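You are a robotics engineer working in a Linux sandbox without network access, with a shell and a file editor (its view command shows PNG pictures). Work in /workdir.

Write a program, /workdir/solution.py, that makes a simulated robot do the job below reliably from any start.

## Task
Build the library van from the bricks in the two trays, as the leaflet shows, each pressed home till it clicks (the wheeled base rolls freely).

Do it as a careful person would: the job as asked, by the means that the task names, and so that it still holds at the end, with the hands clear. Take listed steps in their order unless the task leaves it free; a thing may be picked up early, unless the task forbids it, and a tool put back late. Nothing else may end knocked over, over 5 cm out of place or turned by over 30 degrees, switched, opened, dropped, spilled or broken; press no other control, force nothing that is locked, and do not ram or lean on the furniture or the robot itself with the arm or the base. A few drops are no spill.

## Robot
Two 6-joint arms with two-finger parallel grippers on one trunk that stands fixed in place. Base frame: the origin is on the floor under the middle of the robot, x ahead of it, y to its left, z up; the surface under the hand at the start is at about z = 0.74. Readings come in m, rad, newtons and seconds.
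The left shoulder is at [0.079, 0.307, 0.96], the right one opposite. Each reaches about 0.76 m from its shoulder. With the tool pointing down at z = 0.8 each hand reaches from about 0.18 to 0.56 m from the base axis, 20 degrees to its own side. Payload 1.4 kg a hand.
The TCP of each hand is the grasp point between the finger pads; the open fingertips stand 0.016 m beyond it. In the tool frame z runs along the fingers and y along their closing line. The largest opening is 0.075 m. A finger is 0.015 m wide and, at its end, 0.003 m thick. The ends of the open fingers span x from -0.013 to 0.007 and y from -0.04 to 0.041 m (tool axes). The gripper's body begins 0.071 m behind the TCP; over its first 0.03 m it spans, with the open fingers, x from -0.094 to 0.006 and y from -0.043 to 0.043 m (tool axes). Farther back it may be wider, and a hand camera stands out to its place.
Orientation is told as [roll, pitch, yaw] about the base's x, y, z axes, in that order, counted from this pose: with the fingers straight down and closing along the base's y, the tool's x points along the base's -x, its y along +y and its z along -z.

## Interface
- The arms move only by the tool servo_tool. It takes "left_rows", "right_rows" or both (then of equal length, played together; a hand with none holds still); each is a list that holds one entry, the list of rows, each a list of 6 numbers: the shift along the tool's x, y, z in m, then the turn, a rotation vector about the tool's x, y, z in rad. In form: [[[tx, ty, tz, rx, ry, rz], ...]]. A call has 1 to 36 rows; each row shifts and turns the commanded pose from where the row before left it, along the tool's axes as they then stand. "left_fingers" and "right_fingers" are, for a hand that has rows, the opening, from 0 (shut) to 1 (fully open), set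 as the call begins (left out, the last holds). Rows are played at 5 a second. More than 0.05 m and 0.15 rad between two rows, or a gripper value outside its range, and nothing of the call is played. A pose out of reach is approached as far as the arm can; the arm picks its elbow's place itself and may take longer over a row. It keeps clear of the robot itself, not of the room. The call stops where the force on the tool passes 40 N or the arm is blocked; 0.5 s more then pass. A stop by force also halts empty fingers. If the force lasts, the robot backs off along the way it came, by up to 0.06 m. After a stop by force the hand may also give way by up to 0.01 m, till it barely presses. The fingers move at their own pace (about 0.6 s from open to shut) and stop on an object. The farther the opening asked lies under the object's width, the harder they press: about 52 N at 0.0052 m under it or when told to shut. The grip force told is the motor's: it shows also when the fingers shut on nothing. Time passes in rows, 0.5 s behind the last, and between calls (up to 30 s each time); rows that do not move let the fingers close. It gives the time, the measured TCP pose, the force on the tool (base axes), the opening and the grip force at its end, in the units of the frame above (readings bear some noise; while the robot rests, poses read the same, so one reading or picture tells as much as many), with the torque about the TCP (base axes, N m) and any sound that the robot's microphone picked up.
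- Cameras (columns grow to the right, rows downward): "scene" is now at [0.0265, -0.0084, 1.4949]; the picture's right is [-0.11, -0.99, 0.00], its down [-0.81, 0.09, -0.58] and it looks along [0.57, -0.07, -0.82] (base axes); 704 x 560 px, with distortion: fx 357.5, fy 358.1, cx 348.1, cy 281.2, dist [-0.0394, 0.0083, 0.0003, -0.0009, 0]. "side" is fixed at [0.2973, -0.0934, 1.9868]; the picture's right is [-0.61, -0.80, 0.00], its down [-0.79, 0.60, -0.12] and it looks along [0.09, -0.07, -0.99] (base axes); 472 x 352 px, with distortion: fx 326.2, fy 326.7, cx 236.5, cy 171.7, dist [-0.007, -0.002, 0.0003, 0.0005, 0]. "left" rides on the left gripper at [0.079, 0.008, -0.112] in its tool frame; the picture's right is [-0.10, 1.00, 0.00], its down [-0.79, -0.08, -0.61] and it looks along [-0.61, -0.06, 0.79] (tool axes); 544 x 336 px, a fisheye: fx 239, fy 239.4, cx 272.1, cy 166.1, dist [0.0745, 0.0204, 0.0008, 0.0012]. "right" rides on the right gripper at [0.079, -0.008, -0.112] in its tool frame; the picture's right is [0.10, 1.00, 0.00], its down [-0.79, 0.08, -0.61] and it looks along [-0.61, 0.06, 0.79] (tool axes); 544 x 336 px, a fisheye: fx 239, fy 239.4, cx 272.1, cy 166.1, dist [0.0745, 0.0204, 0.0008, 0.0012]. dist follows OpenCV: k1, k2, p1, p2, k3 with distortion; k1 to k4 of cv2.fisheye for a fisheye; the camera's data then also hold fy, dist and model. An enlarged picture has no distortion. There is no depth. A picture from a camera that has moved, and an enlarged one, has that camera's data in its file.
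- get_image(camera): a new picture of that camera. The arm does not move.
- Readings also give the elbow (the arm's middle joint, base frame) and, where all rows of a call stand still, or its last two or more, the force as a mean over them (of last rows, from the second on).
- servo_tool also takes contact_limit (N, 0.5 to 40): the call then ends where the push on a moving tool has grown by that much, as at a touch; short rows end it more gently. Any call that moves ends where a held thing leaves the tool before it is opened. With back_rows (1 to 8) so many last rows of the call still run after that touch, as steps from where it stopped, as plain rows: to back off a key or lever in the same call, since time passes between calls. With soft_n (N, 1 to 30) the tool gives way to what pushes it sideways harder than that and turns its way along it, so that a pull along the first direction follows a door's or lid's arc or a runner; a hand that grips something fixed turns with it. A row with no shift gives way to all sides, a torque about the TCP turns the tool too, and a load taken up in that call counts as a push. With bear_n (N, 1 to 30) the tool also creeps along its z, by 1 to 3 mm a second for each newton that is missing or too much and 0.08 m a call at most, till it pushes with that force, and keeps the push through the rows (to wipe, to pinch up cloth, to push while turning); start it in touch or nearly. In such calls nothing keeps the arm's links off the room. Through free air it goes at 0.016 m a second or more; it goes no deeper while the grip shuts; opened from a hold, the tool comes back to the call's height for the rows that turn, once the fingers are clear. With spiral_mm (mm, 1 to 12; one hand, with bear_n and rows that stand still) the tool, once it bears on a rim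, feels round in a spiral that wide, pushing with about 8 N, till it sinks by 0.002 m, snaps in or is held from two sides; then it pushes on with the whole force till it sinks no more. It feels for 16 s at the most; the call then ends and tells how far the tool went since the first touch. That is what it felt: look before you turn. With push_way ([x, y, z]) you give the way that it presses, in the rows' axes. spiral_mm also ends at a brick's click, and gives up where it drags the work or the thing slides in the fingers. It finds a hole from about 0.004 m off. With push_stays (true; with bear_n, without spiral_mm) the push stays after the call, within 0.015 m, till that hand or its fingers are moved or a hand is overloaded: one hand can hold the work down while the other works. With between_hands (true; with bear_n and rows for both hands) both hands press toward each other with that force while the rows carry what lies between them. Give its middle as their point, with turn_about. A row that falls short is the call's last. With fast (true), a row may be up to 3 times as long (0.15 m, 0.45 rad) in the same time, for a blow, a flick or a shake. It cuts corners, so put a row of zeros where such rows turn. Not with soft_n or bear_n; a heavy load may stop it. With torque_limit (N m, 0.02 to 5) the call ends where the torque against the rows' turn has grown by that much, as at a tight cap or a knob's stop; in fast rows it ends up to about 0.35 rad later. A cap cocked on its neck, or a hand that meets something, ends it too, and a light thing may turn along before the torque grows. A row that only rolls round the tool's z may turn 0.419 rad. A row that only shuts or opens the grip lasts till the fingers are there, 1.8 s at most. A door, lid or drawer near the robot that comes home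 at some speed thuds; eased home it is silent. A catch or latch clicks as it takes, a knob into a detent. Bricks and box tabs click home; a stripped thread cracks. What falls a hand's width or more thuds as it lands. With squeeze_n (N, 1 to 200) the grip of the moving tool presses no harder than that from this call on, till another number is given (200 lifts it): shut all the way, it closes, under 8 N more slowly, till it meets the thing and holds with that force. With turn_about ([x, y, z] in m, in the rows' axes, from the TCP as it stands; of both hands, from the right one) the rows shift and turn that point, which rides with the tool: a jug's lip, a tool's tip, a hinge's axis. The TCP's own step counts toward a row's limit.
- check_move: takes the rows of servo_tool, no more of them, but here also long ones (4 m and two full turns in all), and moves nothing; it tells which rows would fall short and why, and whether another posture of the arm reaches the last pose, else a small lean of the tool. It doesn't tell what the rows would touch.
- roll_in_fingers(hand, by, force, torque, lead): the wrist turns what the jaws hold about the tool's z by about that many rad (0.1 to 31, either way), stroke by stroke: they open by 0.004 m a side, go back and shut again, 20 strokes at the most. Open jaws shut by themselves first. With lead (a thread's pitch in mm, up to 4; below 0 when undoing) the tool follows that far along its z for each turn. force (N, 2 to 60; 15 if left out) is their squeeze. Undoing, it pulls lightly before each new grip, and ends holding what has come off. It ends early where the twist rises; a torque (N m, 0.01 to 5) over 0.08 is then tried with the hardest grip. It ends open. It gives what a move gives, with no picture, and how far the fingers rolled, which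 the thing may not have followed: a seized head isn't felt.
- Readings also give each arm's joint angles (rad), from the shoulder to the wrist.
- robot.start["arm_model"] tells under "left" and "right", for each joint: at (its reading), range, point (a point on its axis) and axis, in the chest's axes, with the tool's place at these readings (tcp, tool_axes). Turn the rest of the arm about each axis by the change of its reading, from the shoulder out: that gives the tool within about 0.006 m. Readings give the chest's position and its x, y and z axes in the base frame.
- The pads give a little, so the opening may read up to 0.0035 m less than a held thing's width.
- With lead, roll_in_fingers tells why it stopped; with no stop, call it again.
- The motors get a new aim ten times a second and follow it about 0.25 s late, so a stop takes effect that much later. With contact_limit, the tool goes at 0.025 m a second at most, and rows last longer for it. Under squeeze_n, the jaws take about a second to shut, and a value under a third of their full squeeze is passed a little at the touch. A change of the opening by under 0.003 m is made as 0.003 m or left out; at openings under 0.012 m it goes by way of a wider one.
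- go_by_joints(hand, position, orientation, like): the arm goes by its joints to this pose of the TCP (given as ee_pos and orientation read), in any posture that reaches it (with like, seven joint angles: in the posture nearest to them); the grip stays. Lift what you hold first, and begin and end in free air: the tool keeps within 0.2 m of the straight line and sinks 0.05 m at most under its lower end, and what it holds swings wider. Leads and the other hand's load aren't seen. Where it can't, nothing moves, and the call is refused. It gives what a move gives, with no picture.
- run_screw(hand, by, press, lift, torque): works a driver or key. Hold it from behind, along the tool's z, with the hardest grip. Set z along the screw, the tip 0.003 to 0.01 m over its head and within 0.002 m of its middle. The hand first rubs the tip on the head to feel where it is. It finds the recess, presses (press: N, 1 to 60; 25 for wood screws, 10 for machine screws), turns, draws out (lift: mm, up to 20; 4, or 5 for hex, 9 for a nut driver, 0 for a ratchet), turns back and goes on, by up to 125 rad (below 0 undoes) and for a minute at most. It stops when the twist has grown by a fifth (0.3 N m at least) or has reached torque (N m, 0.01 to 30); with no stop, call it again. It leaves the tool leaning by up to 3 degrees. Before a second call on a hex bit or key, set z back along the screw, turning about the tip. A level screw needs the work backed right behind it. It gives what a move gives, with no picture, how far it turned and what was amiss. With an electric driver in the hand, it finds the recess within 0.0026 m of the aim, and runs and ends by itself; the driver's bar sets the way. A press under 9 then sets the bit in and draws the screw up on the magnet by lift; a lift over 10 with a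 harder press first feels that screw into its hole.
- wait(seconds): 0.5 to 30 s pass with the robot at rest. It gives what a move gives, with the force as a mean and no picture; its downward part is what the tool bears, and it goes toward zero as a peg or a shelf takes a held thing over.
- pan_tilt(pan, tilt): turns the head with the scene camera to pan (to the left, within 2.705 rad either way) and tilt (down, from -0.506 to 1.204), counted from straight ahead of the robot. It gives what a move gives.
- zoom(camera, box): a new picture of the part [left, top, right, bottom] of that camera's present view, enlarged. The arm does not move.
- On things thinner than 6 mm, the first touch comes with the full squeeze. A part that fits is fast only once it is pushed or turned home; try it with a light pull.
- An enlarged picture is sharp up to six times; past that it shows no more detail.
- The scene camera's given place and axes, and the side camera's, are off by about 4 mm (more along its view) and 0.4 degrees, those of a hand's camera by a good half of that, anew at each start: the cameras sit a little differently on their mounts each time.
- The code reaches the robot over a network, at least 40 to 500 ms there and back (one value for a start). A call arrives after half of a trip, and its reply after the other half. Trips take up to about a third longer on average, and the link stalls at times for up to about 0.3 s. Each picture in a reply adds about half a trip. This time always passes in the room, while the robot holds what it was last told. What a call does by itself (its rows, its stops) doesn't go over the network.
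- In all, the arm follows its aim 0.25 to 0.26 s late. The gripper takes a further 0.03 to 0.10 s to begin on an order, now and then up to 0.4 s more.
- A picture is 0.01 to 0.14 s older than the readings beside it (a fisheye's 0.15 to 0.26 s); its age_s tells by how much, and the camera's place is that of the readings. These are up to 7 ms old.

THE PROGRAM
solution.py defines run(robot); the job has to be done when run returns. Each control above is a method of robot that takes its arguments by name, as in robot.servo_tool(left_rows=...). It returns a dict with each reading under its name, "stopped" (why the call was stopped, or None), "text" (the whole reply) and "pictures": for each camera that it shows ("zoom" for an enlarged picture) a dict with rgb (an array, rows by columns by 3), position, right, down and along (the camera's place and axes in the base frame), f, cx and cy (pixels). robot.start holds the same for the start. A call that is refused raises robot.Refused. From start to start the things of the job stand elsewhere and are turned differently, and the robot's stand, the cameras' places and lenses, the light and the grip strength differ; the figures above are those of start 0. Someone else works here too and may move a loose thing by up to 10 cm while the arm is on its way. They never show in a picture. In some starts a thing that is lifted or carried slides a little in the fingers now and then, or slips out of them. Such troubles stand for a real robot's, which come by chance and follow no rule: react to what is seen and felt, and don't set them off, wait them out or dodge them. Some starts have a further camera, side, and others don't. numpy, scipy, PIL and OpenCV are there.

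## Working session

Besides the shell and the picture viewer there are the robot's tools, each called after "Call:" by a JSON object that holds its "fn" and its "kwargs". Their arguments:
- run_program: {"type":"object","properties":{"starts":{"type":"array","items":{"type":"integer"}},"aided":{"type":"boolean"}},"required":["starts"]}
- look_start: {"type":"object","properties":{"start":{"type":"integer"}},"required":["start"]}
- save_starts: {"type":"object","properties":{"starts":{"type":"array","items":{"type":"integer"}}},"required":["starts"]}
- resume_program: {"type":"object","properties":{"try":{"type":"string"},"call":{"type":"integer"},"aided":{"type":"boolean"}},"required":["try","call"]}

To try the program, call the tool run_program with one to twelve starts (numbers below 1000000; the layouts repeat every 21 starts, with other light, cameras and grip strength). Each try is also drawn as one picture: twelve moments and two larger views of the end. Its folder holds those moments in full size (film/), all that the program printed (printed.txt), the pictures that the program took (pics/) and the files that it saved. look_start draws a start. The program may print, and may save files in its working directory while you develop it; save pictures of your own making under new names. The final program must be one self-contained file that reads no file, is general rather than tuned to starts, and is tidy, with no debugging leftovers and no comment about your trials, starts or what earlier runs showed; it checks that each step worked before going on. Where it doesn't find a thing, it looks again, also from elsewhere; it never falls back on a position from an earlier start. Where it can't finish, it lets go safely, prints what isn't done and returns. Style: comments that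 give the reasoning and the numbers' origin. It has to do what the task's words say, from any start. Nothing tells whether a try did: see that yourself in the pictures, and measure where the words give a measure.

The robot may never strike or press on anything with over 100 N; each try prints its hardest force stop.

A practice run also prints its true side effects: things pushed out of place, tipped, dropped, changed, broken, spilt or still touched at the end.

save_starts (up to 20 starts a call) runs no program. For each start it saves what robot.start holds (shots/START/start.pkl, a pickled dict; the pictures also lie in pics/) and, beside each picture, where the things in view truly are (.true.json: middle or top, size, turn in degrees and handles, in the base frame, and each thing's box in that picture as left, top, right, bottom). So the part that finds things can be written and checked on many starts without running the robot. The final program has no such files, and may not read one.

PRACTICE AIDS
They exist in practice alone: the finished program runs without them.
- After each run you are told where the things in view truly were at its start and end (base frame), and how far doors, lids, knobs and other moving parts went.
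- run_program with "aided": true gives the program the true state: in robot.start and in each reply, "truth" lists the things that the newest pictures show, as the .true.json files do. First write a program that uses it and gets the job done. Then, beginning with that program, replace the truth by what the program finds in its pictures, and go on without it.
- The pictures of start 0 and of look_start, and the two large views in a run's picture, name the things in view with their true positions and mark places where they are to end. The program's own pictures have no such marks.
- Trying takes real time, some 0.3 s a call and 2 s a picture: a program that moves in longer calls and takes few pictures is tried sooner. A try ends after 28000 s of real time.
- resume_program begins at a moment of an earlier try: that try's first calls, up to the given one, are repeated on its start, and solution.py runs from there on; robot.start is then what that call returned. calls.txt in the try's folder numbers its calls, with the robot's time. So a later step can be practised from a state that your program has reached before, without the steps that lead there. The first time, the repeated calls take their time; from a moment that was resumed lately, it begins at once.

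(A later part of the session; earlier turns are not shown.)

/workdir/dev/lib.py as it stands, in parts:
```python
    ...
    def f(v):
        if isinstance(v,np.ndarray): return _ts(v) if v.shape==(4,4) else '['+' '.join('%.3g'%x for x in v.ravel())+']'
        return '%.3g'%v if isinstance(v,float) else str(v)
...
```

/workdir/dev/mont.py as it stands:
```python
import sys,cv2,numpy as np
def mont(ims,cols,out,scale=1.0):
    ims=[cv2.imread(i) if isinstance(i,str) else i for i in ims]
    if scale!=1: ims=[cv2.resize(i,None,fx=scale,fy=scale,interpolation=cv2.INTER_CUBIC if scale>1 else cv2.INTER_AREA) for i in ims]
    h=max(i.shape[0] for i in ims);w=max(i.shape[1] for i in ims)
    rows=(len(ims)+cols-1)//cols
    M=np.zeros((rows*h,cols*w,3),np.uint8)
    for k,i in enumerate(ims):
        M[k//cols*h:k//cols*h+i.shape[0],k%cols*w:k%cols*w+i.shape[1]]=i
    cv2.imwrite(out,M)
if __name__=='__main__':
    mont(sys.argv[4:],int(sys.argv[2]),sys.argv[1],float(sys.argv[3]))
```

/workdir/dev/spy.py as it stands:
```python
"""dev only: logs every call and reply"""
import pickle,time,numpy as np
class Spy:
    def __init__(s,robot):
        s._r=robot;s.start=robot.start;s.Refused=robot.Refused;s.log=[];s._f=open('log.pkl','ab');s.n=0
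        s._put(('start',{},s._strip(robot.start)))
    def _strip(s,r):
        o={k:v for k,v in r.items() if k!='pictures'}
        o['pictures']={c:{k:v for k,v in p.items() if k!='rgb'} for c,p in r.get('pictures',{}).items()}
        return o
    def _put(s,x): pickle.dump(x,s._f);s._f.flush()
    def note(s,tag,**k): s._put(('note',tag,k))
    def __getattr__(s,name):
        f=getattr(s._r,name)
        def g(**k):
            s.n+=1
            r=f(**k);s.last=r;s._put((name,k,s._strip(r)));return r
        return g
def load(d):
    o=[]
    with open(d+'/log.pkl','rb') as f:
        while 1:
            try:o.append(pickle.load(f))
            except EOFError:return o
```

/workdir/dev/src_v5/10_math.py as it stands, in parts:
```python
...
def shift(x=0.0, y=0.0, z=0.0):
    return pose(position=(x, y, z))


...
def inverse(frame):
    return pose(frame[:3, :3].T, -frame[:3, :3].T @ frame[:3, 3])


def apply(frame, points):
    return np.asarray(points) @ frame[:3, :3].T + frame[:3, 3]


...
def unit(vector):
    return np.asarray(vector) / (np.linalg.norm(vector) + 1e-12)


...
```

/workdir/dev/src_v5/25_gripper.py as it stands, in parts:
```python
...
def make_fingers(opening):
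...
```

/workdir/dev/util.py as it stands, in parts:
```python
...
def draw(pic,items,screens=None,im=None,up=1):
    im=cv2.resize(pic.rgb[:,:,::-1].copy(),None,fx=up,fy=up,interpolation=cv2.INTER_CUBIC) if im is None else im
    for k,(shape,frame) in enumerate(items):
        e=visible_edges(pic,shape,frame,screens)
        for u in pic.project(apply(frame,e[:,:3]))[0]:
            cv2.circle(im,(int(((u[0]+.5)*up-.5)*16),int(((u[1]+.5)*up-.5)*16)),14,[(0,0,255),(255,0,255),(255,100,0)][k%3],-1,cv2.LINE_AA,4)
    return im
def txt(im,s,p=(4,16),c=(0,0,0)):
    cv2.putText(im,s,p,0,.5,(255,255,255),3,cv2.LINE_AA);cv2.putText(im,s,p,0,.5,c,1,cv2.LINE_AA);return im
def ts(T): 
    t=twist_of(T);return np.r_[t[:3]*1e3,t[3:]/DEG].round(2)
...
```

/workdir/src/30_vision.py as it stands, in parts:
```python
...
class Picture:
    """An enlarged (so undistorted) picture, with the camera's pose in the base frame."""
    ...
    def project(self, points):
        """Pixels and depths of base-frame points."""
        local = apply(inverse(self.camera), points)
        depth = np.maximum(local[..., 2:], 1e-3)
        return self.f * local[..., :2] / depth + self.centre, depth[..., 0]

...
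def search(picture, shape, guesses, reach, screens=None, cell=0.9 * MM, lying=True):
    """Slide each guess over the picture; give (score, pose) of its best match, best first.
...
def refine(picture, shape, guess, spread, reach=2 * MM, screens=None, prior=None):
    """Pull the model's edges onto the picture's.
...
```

```bash
cd /workdir && cat > dev/w4.py <<'EOF'
import sys;sys.path.insert(0,'/workdir/dev')
from util import *
D=pickle.load(open('/workdir/dev/fingers.pkl','rb'));I=np.eye(4);ims=[];R=[]
fingers=make_fingers(0.075)
for r,h,data,mount in D:
    p=Picture(data,mount)
    guess=search(p,fingers,[I],5*MM)[0][1]
    old=refine(p,fingers,guess,[3*MM]*3+[0.003]*3,2*MM,prior=I)
    sight=unit(apply(I,(0,0,FINGERTIP))-p.eye)
    gs=search(p,fingers,[shift(*sight*f*MM) for f in range(-14,15,2)],7*MM,lying=False)
    fit=max((refine(p,fingers,g,[5*MM]*3+[0.003]*3,1.5*MM,prior=I) for _,g in gs[:5]),key=lambda f:f.score)
    c=lambda f:(mount[:3,:3].T@f.frame[:3,3]*1e3).round(1)
    print(r,h,'old %.2f'%old.score,c(old),'new %.2f'%fit.score,c(fit),ts(fit.frame)[3:],'***' if np.abs(c(old)-c(fit)).max()>1.5 else '')
    R.append(fit.frame)
pickle.dump(R,open('/tmp/ff.pkl','wb'))
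EOF
python dev/w4.py
```

```text
030_start29 left old 0.33 [-2.6 -0.9 -2.4] new 0.39 [-2.6 -0.4 -3.3] [ 0.01 -0.   -0.01] 
030_start29 right old 0.37 [0.9 3.7 0.2] new 0.37 [0.9 3.7 0.2] [ 0.   -0.01 -0.  ] 
031_start64 left old 0.41 [-0.2  0.8  1.6] new 0.41 [-0.2  0.7  1.7] [ 0. -0. -0.] 
031_start64 right old 0.35 [ 3.3  0.2 -3.1] new 0.42 [ 3.3  0.6 -3.6] [-0.02 -0.    0.02] 
031_start65 left old 0.40 [ 0.5 -0.1 -2. ] new 0.42 [ 0.5  0.2 -2.5] [ 0. -0. -0.] 
031_start65 right old 0.38 [1.3 6.6 1.8] new 0.40 [1.2 6.9 1.3] [-0.01 -0.    0.01] 
031_start66 left old 0.32 [-1.6  0.8 -3.2] new 0.43 [-1.6  1.7 -4.8] [ 0.01 -0.   -0.01] ***
031_start66 right old 0.37 [ 1.6  0.6 -0.5] new 0.40 [ 1.6  1.  -1.2] [-0.01 -0.    0.01] 
031_start67 left old 0.44 [-1.6  1.5 -1. ] new 0.43 [-1.5  1.6 -1.2] [ 0.   -0.   -0.01] 
031_start67 right old 0.31 [-0.7  0.5 -4.2] new 0.39 [-0.6  1.  -5.1] [-0.02 -0.    0.03] 
031_start68 left old 0.40 [-1.  -0.5 -3. ] new 0.42 [-1.  -0.4 -3.3] [ 0. -0. -0.] 
031_start68 right old 0.33 [ 1.1  0.5 -0.1] new 0.40 [ 0.9  3.5 -0.7] [-0.01 -0.    0.01] ***
031_start69 left old 0.42 [-1.3 -0.4 -1.2] new 0.42 [-1.3 -0.3 -1.3] [ 0.01 -0.   -0.02] 
031_start69 right old 0.28 [-0.1  2.4 -1.1] new 0.35 [-0.   3.3 -2.5] [-0.01 -0.01  0.01] 
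031_start71 left old 0.41 [ 3.2  0.1 -1.5] new 0.42 [ 3.3  0.2 -1.7] [-0. -0. -0.] 
031_start71 right old 0.38 [ 0.3  3.7 -1.8] new 0.38 [ 0.3  3.9 -2.1] [ 0.01 -0.   -0.01] 
031_start73 left old 0.41 [ 2.4  1.2 -0.1] new 0.41 [ 2.4  1.2 -0.1] [ 0. -0. -0.] 
031_start73 right old 0.29 [-0.5  3.1 -2.8] new 0.37 [-0.6  4.1 -4.6] [-0.01 -0.    0.  ] ***
031_start75 left old 0.40 [-0.6 -0.1 -3.1] new 0.41 [-0.6  0.1 -3.4] [ 0. -0. -0.] 
031_start75 right old 0.38 [ 2.   2.2 -1.4] new 0.40 [ 2.   2.4 -1.8] [-0.02 -0.    0.01] 
031_start77 left old 0.42 [ 2.5  0.2 -2.7] new 0.42 [ 2.5  0.4 -2.9] [ 0. -0. -0.] 
031_start77 right old 0.39 [0.  3.  5.3] new 0.43 [0.  2.8 5.8] [-0.01 -0.    0.01] 
032_start101 left old 0.37 [ 1.1 -1.1 -5.3] new 0.44 [ 1.1 -0.7 -6. ] [ 0.   -0.   -0.01] 
032_start101 right old 0.34 [-0.2  3.4  1.1] new 0.36 [-0.2  3.6  0.7] [-0.01 -0.    0.  ] 
032_start102 left old 0.44 [ 0.2  1.2 -1.9] new 0.45 [ 0.2  1.3 -2. ] [ 0. -0. -0.] 
032_start102 right old 0.30 [ 1.   0.8 -3.3] new 0.35 [ 0.9  1.5 -4.9] [ 0.   -0.01 -0.  ] ***
032_start103 left old 0.46 [-1.5  1.9  1.1] new 0.46 [-1.5  1.9  1.2] [ 0.01 -0.   -0.01] 
032_start103 right old 0.44 [ 2.1  2.7 -1.7] new 0.44 [ 2.1  2.7 -1.9] [-0.01 -0.    0.02] 
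032_start84 left old 0.41 [ 0.3  1.4 -2. ] new 0.41 [ 0.3  1.5 -2.2] [ 0.01 -0.   -0.02] 
032_start84 right old 0.24 [ 3.6  2.8 -1.3] new 0.42 [ 2.6  4.1 -6.5] [-0.02 -0.01  0.02] ***
032_start89 left old 0.39 [-1.6  2.1 -4.9] new 0.41 [-1.6  2.3 -5.2] [ 0.01 -0.   -0.02] 
032_start89 right old 0.31 [-0.4  2.3 -3. ] new 0.40 [-0.4  2.8 -3.8] [-0.01 -0.    0.01] 
032_start90 left old 0.38 [-1.3  1.3 -2. ] new 0.38 [-1.3  1.5 -2.2] [ 0.01 -0.   -0.02] 
032_start90 right old 0.31 [ 1.6  2.7 -1.8] new 0.34 [ 1.7  3.4 -2.2] [ 0.01 -0.   -0.01] 
032_start91 left old 0.40 [-1.6  2.5 -1.9] new 0.43 [-1.6  2.8 -2.4] [ 0.01 -0.   -0.01] 
032_start91 right old 0.37 [-1.3  0.9 -0.8] new 0.38 [-1.3  1.  -0.9] [-0.01 -0.    0.02] 
032_start93 left old 0.41 [ 0.6 -0.9 -3.9] new 0.44 [ 0.6 -0.7 -4.4] [ 0.01 -0.   -0.01] 
032_start93 right old 0.41 [ 2.2  3.1 -1.7] new 0.42 [ 2.2  3.3 -2. ] [-0.01 -0.    0.02] 
032_start94 left old 0.22 [-2.   0.9  0.7] new 0.39 [ 0.1  2.4 -8. ] [ 0.01 -0.01 -0.02] ***
032_start94 right old 0.29 [ 1.6  2.3 -2.2] new 0.37 [ 1.6  3.2 -3.7] [-0.01 -0.    0.  ] 
032_start96 left old 0.41 [-0.9  0.2 -4.1] new 0.42 [-0.9  0.3 -4.3] [ 0.01 -0.   -0.02] 
032_start96 right old 0.32 [ 0.3  3.5 -0.9] new 0.38 [ 0.3  4.  -1.8] [-0.01 -0.    0.  ] 
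032_start97 left old 0.45 [-0.6  0.5 -1.4] new 0.45 [-0.6  0.5 -1.5] [ 0.01 -0.   -0.  ] 
032_start97 right old 0.41 [-0.7  3.2 -0.1] new 0.42 [-0.7  3.4 -0.4] [-0.01 -0.    0.01] 
032_start99 left old 0.42 [ 0.1  2.8 -0.2] new 0.42 [ 0.1  2.9 -0.3] [ 0.01 -0.   -0.  ] 
032_start99 right old 0.41 [ 1.8  1.8 -3.3] new 0.42 [ 1.8  1.9 -3.5] [-0.02 -0.01  0.02] 
```

```bash
cd /workdir && cat > dev/w5.py <<'EOF'
import sys;sys.path.insert(0,'/workdir/dev')
from util import *
D=pickle.load(open('/workdir/dev/fingers.pkl','rb'));R=pickle.load(open('/tmp/ff.pkl','rb'));ims=[]
fingers=make_fingers(0.075)
for (r,h,data,mount),f in zip(D,R):
    if r[9:]+h[0] in sys.argv[1:]:
        p=Picture(data,mount);im=draw(p,[(fingers,f)],up=2)
        for s in(-1,1):
            u=(p.project(apply(f,(0,s*0.04,0.012)))[0]*2).astype(int)
            ims.append(txt(cv2.copyMakeBorder(im,200,200,200,200,0)[u[1]+140:u[1]+500,u[0]+50:u[0]+350].copy(),r[9:]+h))
mont(ims,6,'/tmp/w.png',1)
EOF
python dev/w5.py 93r 68r 90r 69r 94l 84r 102r 77r 65r
```

```text
(no output)
```

View /tmp/w.png

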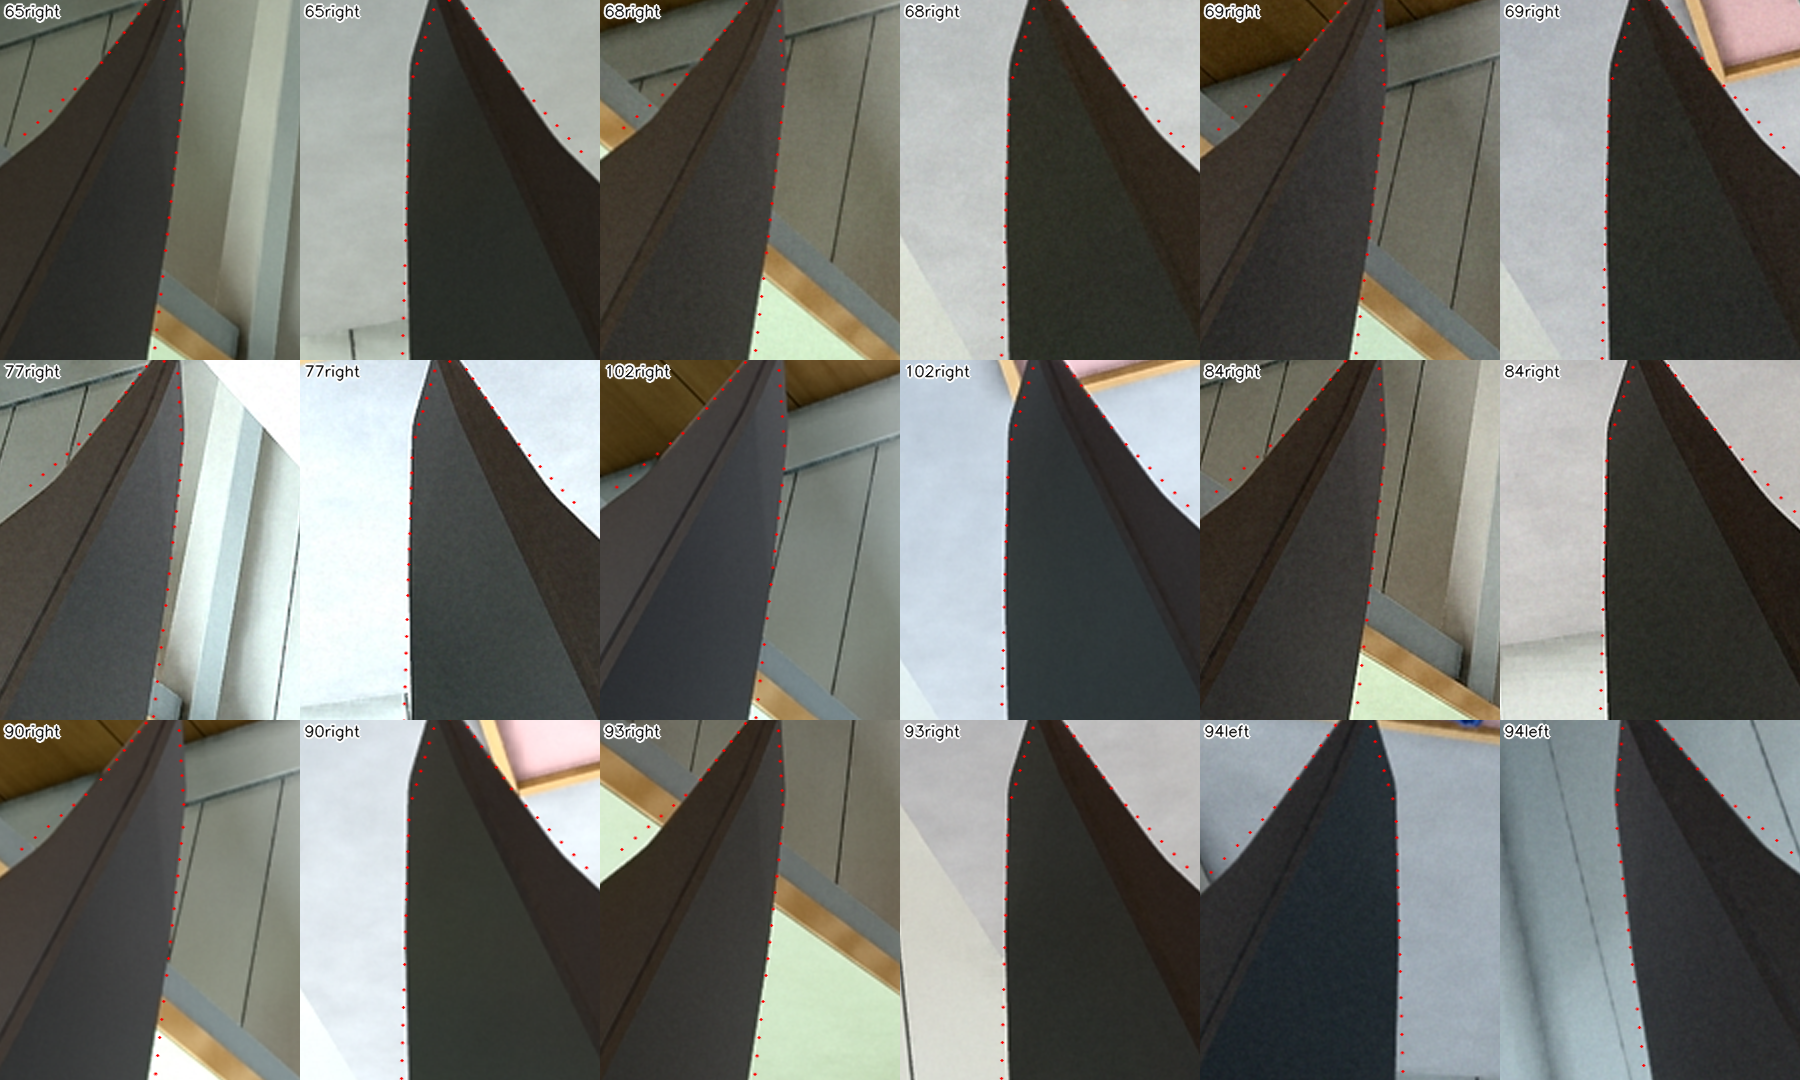

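```bash
cd /workdir && cat > dev/w5.py <<'EOF'
import sys;sys.path.insert(0,'/workdir/dev')
from util import *
D=pickle.load(open('/workdir/dev/fingers.pkl','rb'));R=pickle.load(open('/tmp/ff.pkl','rb'));ims=[]
fingers=make_fingers(0.075)
for (r,h,data,mount),f in zip(D,R):
        p=Picture(data,mount);im=draw(p,[(fingers,f)],up=2)
        for s in(-1,1):
            u=(p.project(apply(f,(0.003,s*0.039,0.016)))[0]*2).astype(int)
            ims.append(txt(im[u[1]-50:u[1]+60,u[0]-60:u[0]+60].copy(),r[9:]+h[0]))
mont(ims,12,'/tmp/w.png',1.2)
EOF
python dev/w5.py
```

```text
(no output)
```

View /tmp/w.png

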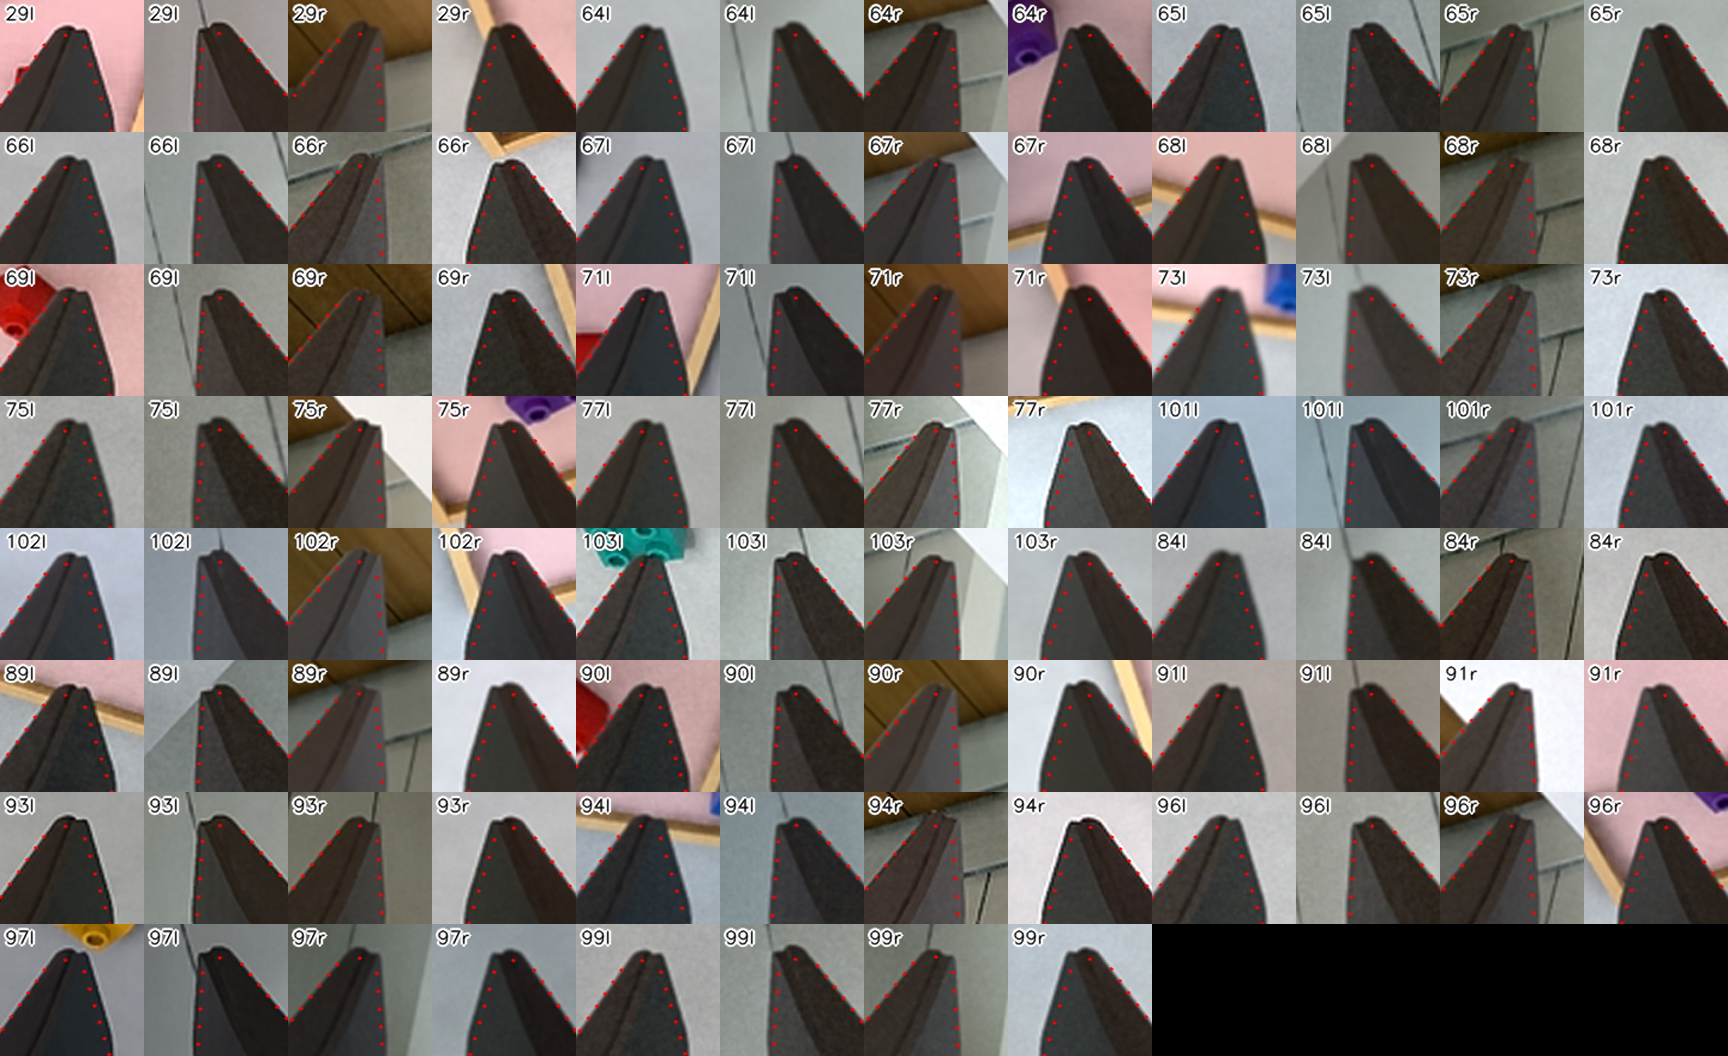

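```bash
cd /workdir && cat > dev/w6.py <<'EOF'
import sys;sys.path.insert(0,'/workdir/dev')
from util import *
R=[]
for d in sorted(glob.glob('/workdir/runs/029_*')+glob.glob('/workdir/runs/03[12]_*')):
    prev=None
    with open(d+'/keep.pkl','rb') as f:
        while 1:
            try: k=pickle.load(f)
            except EOFError: break
            if k['tag']=='hold' and prev and prev['tag']=='locate' and prev['keep'][1]==k['keep'][0]:
                tool=k['keep'][1];h0=inverse(tool)@prev['frames'][0];h1=inverse(tool)@k['frames'][0]
                ax=np.abs(h0[1,:3]).argmax()
                if ax<2:
                    a=lambda h:np.degrees(np.arcsin([h[1,2],h[1,1-ax]])).round(0)
                    if np.abs(a(h0)).max()>5: R.append((round(k['k']['opening']*1e3,1),d[14:],k['n'],k['keep'][0],a(h0),a(h1),round(k['k']['score'],2),(apply(h1,SHAPES[k['keep'][0]].middle)[1]*1e3).round(1)))
            prev=k
for r in sorted(R,key=lambda r:r[0]): print(*r)
EOF
python dev/w6.py | awk 'NR%2==0 || $1>40'
```

```text
14.2 031_start64 1144 round 1x1 [  0. -31.] [-0.  0.] 0.43 0.1
14.3 031_start66 1188 round 1x1 [ 0. 45.] [ 0. 45.] 0.45 0.2
14.3 032_start90 40 round 1x1 [  0. -15.] [  0. -15.] 0.44 0.0
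14.3 032_start91 1209 round 1x1 [  1. -14.] [  0. -15.] 0.39 -0.1
14.3 032_start96 1144 round 1x1 [  0. -15.] [  0. -15.] 0.46 -0.0
14.3 032_start97 1201 round 1x1 [ -0. -29.] [ -0. -29.] 0.45 0.1
14.3 032_start99 1154 round 1x1 [-0. 15.] [ 0. 15.] 0.51 -0.7
14.4 032_start89 997 round 1x1 [ 0. 14.] [ 0. 14.] 0.43 0.0
14.5 031_start77 1200 round 1x1 [ 0. 13.] [ 1. -0.] 0.45 -0.0
14.5 032_start91 1228 round 1x1 [ -0. -17.] [-1. -0.] 0.46 0.1
14.6 031_start69 44 round 1x1 [  0. -16.] [ 1. -0.] 0.42 0.1
14.6 031_start73 1563 round 1x1 [  0. -27.] [ 0. -0.] 0.39 -0.1
14.6 032_start84 1192 round 1x1 [ 0. 45.] [-0. 44.] 0.4 -0.1
14.8 031_start71 975 window 1x4 [10. 14.] [-1. -1.] 0.46 0.4
30.8 031_start73 266 slope 2x4 [ 0. 25.] [-1.  3.] 0.37 -2.2
31.0 031_start71 1114 plate 2x4 [ -1. -15.] [ 0. -1.] 0.42 0.1
31.2 031_start73 648 brick 1x2 [-10. -15.] [-5. -2.] 0.54 0.0
31.3 032_start91 405 brick 1x2 [-11.  -0.] [-5.  1.] 0.55 0.3
62.2 031_start75 73 base [17.  0.] [18. -0.] 0.4 -3.1
62.2 032_start96 73 base [17. -0.] [18. -0.] 0.37 -2.1
62.4 032_start84 54 base [18. -0.] [20.  0.] 0.15 -5.1
62.4 032_start84 83 base [16.  0.] [19.  0.] 0.14 -4.6
63.0 031_start77 81 base [ 9. -0.] [10. -0.] 0.37 -1.6
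63.2 032_start84 137 base [16. -0.] [19. -3.] 0.42 -6.0
64.2 031_start73 190 brick 2x4 [ 9. -0.] [9. 0.] 0.52 -0.7
64.4 032_start94 181 brick 2x4 [10. -0.] [11.  0.] 0.52 0.3
```

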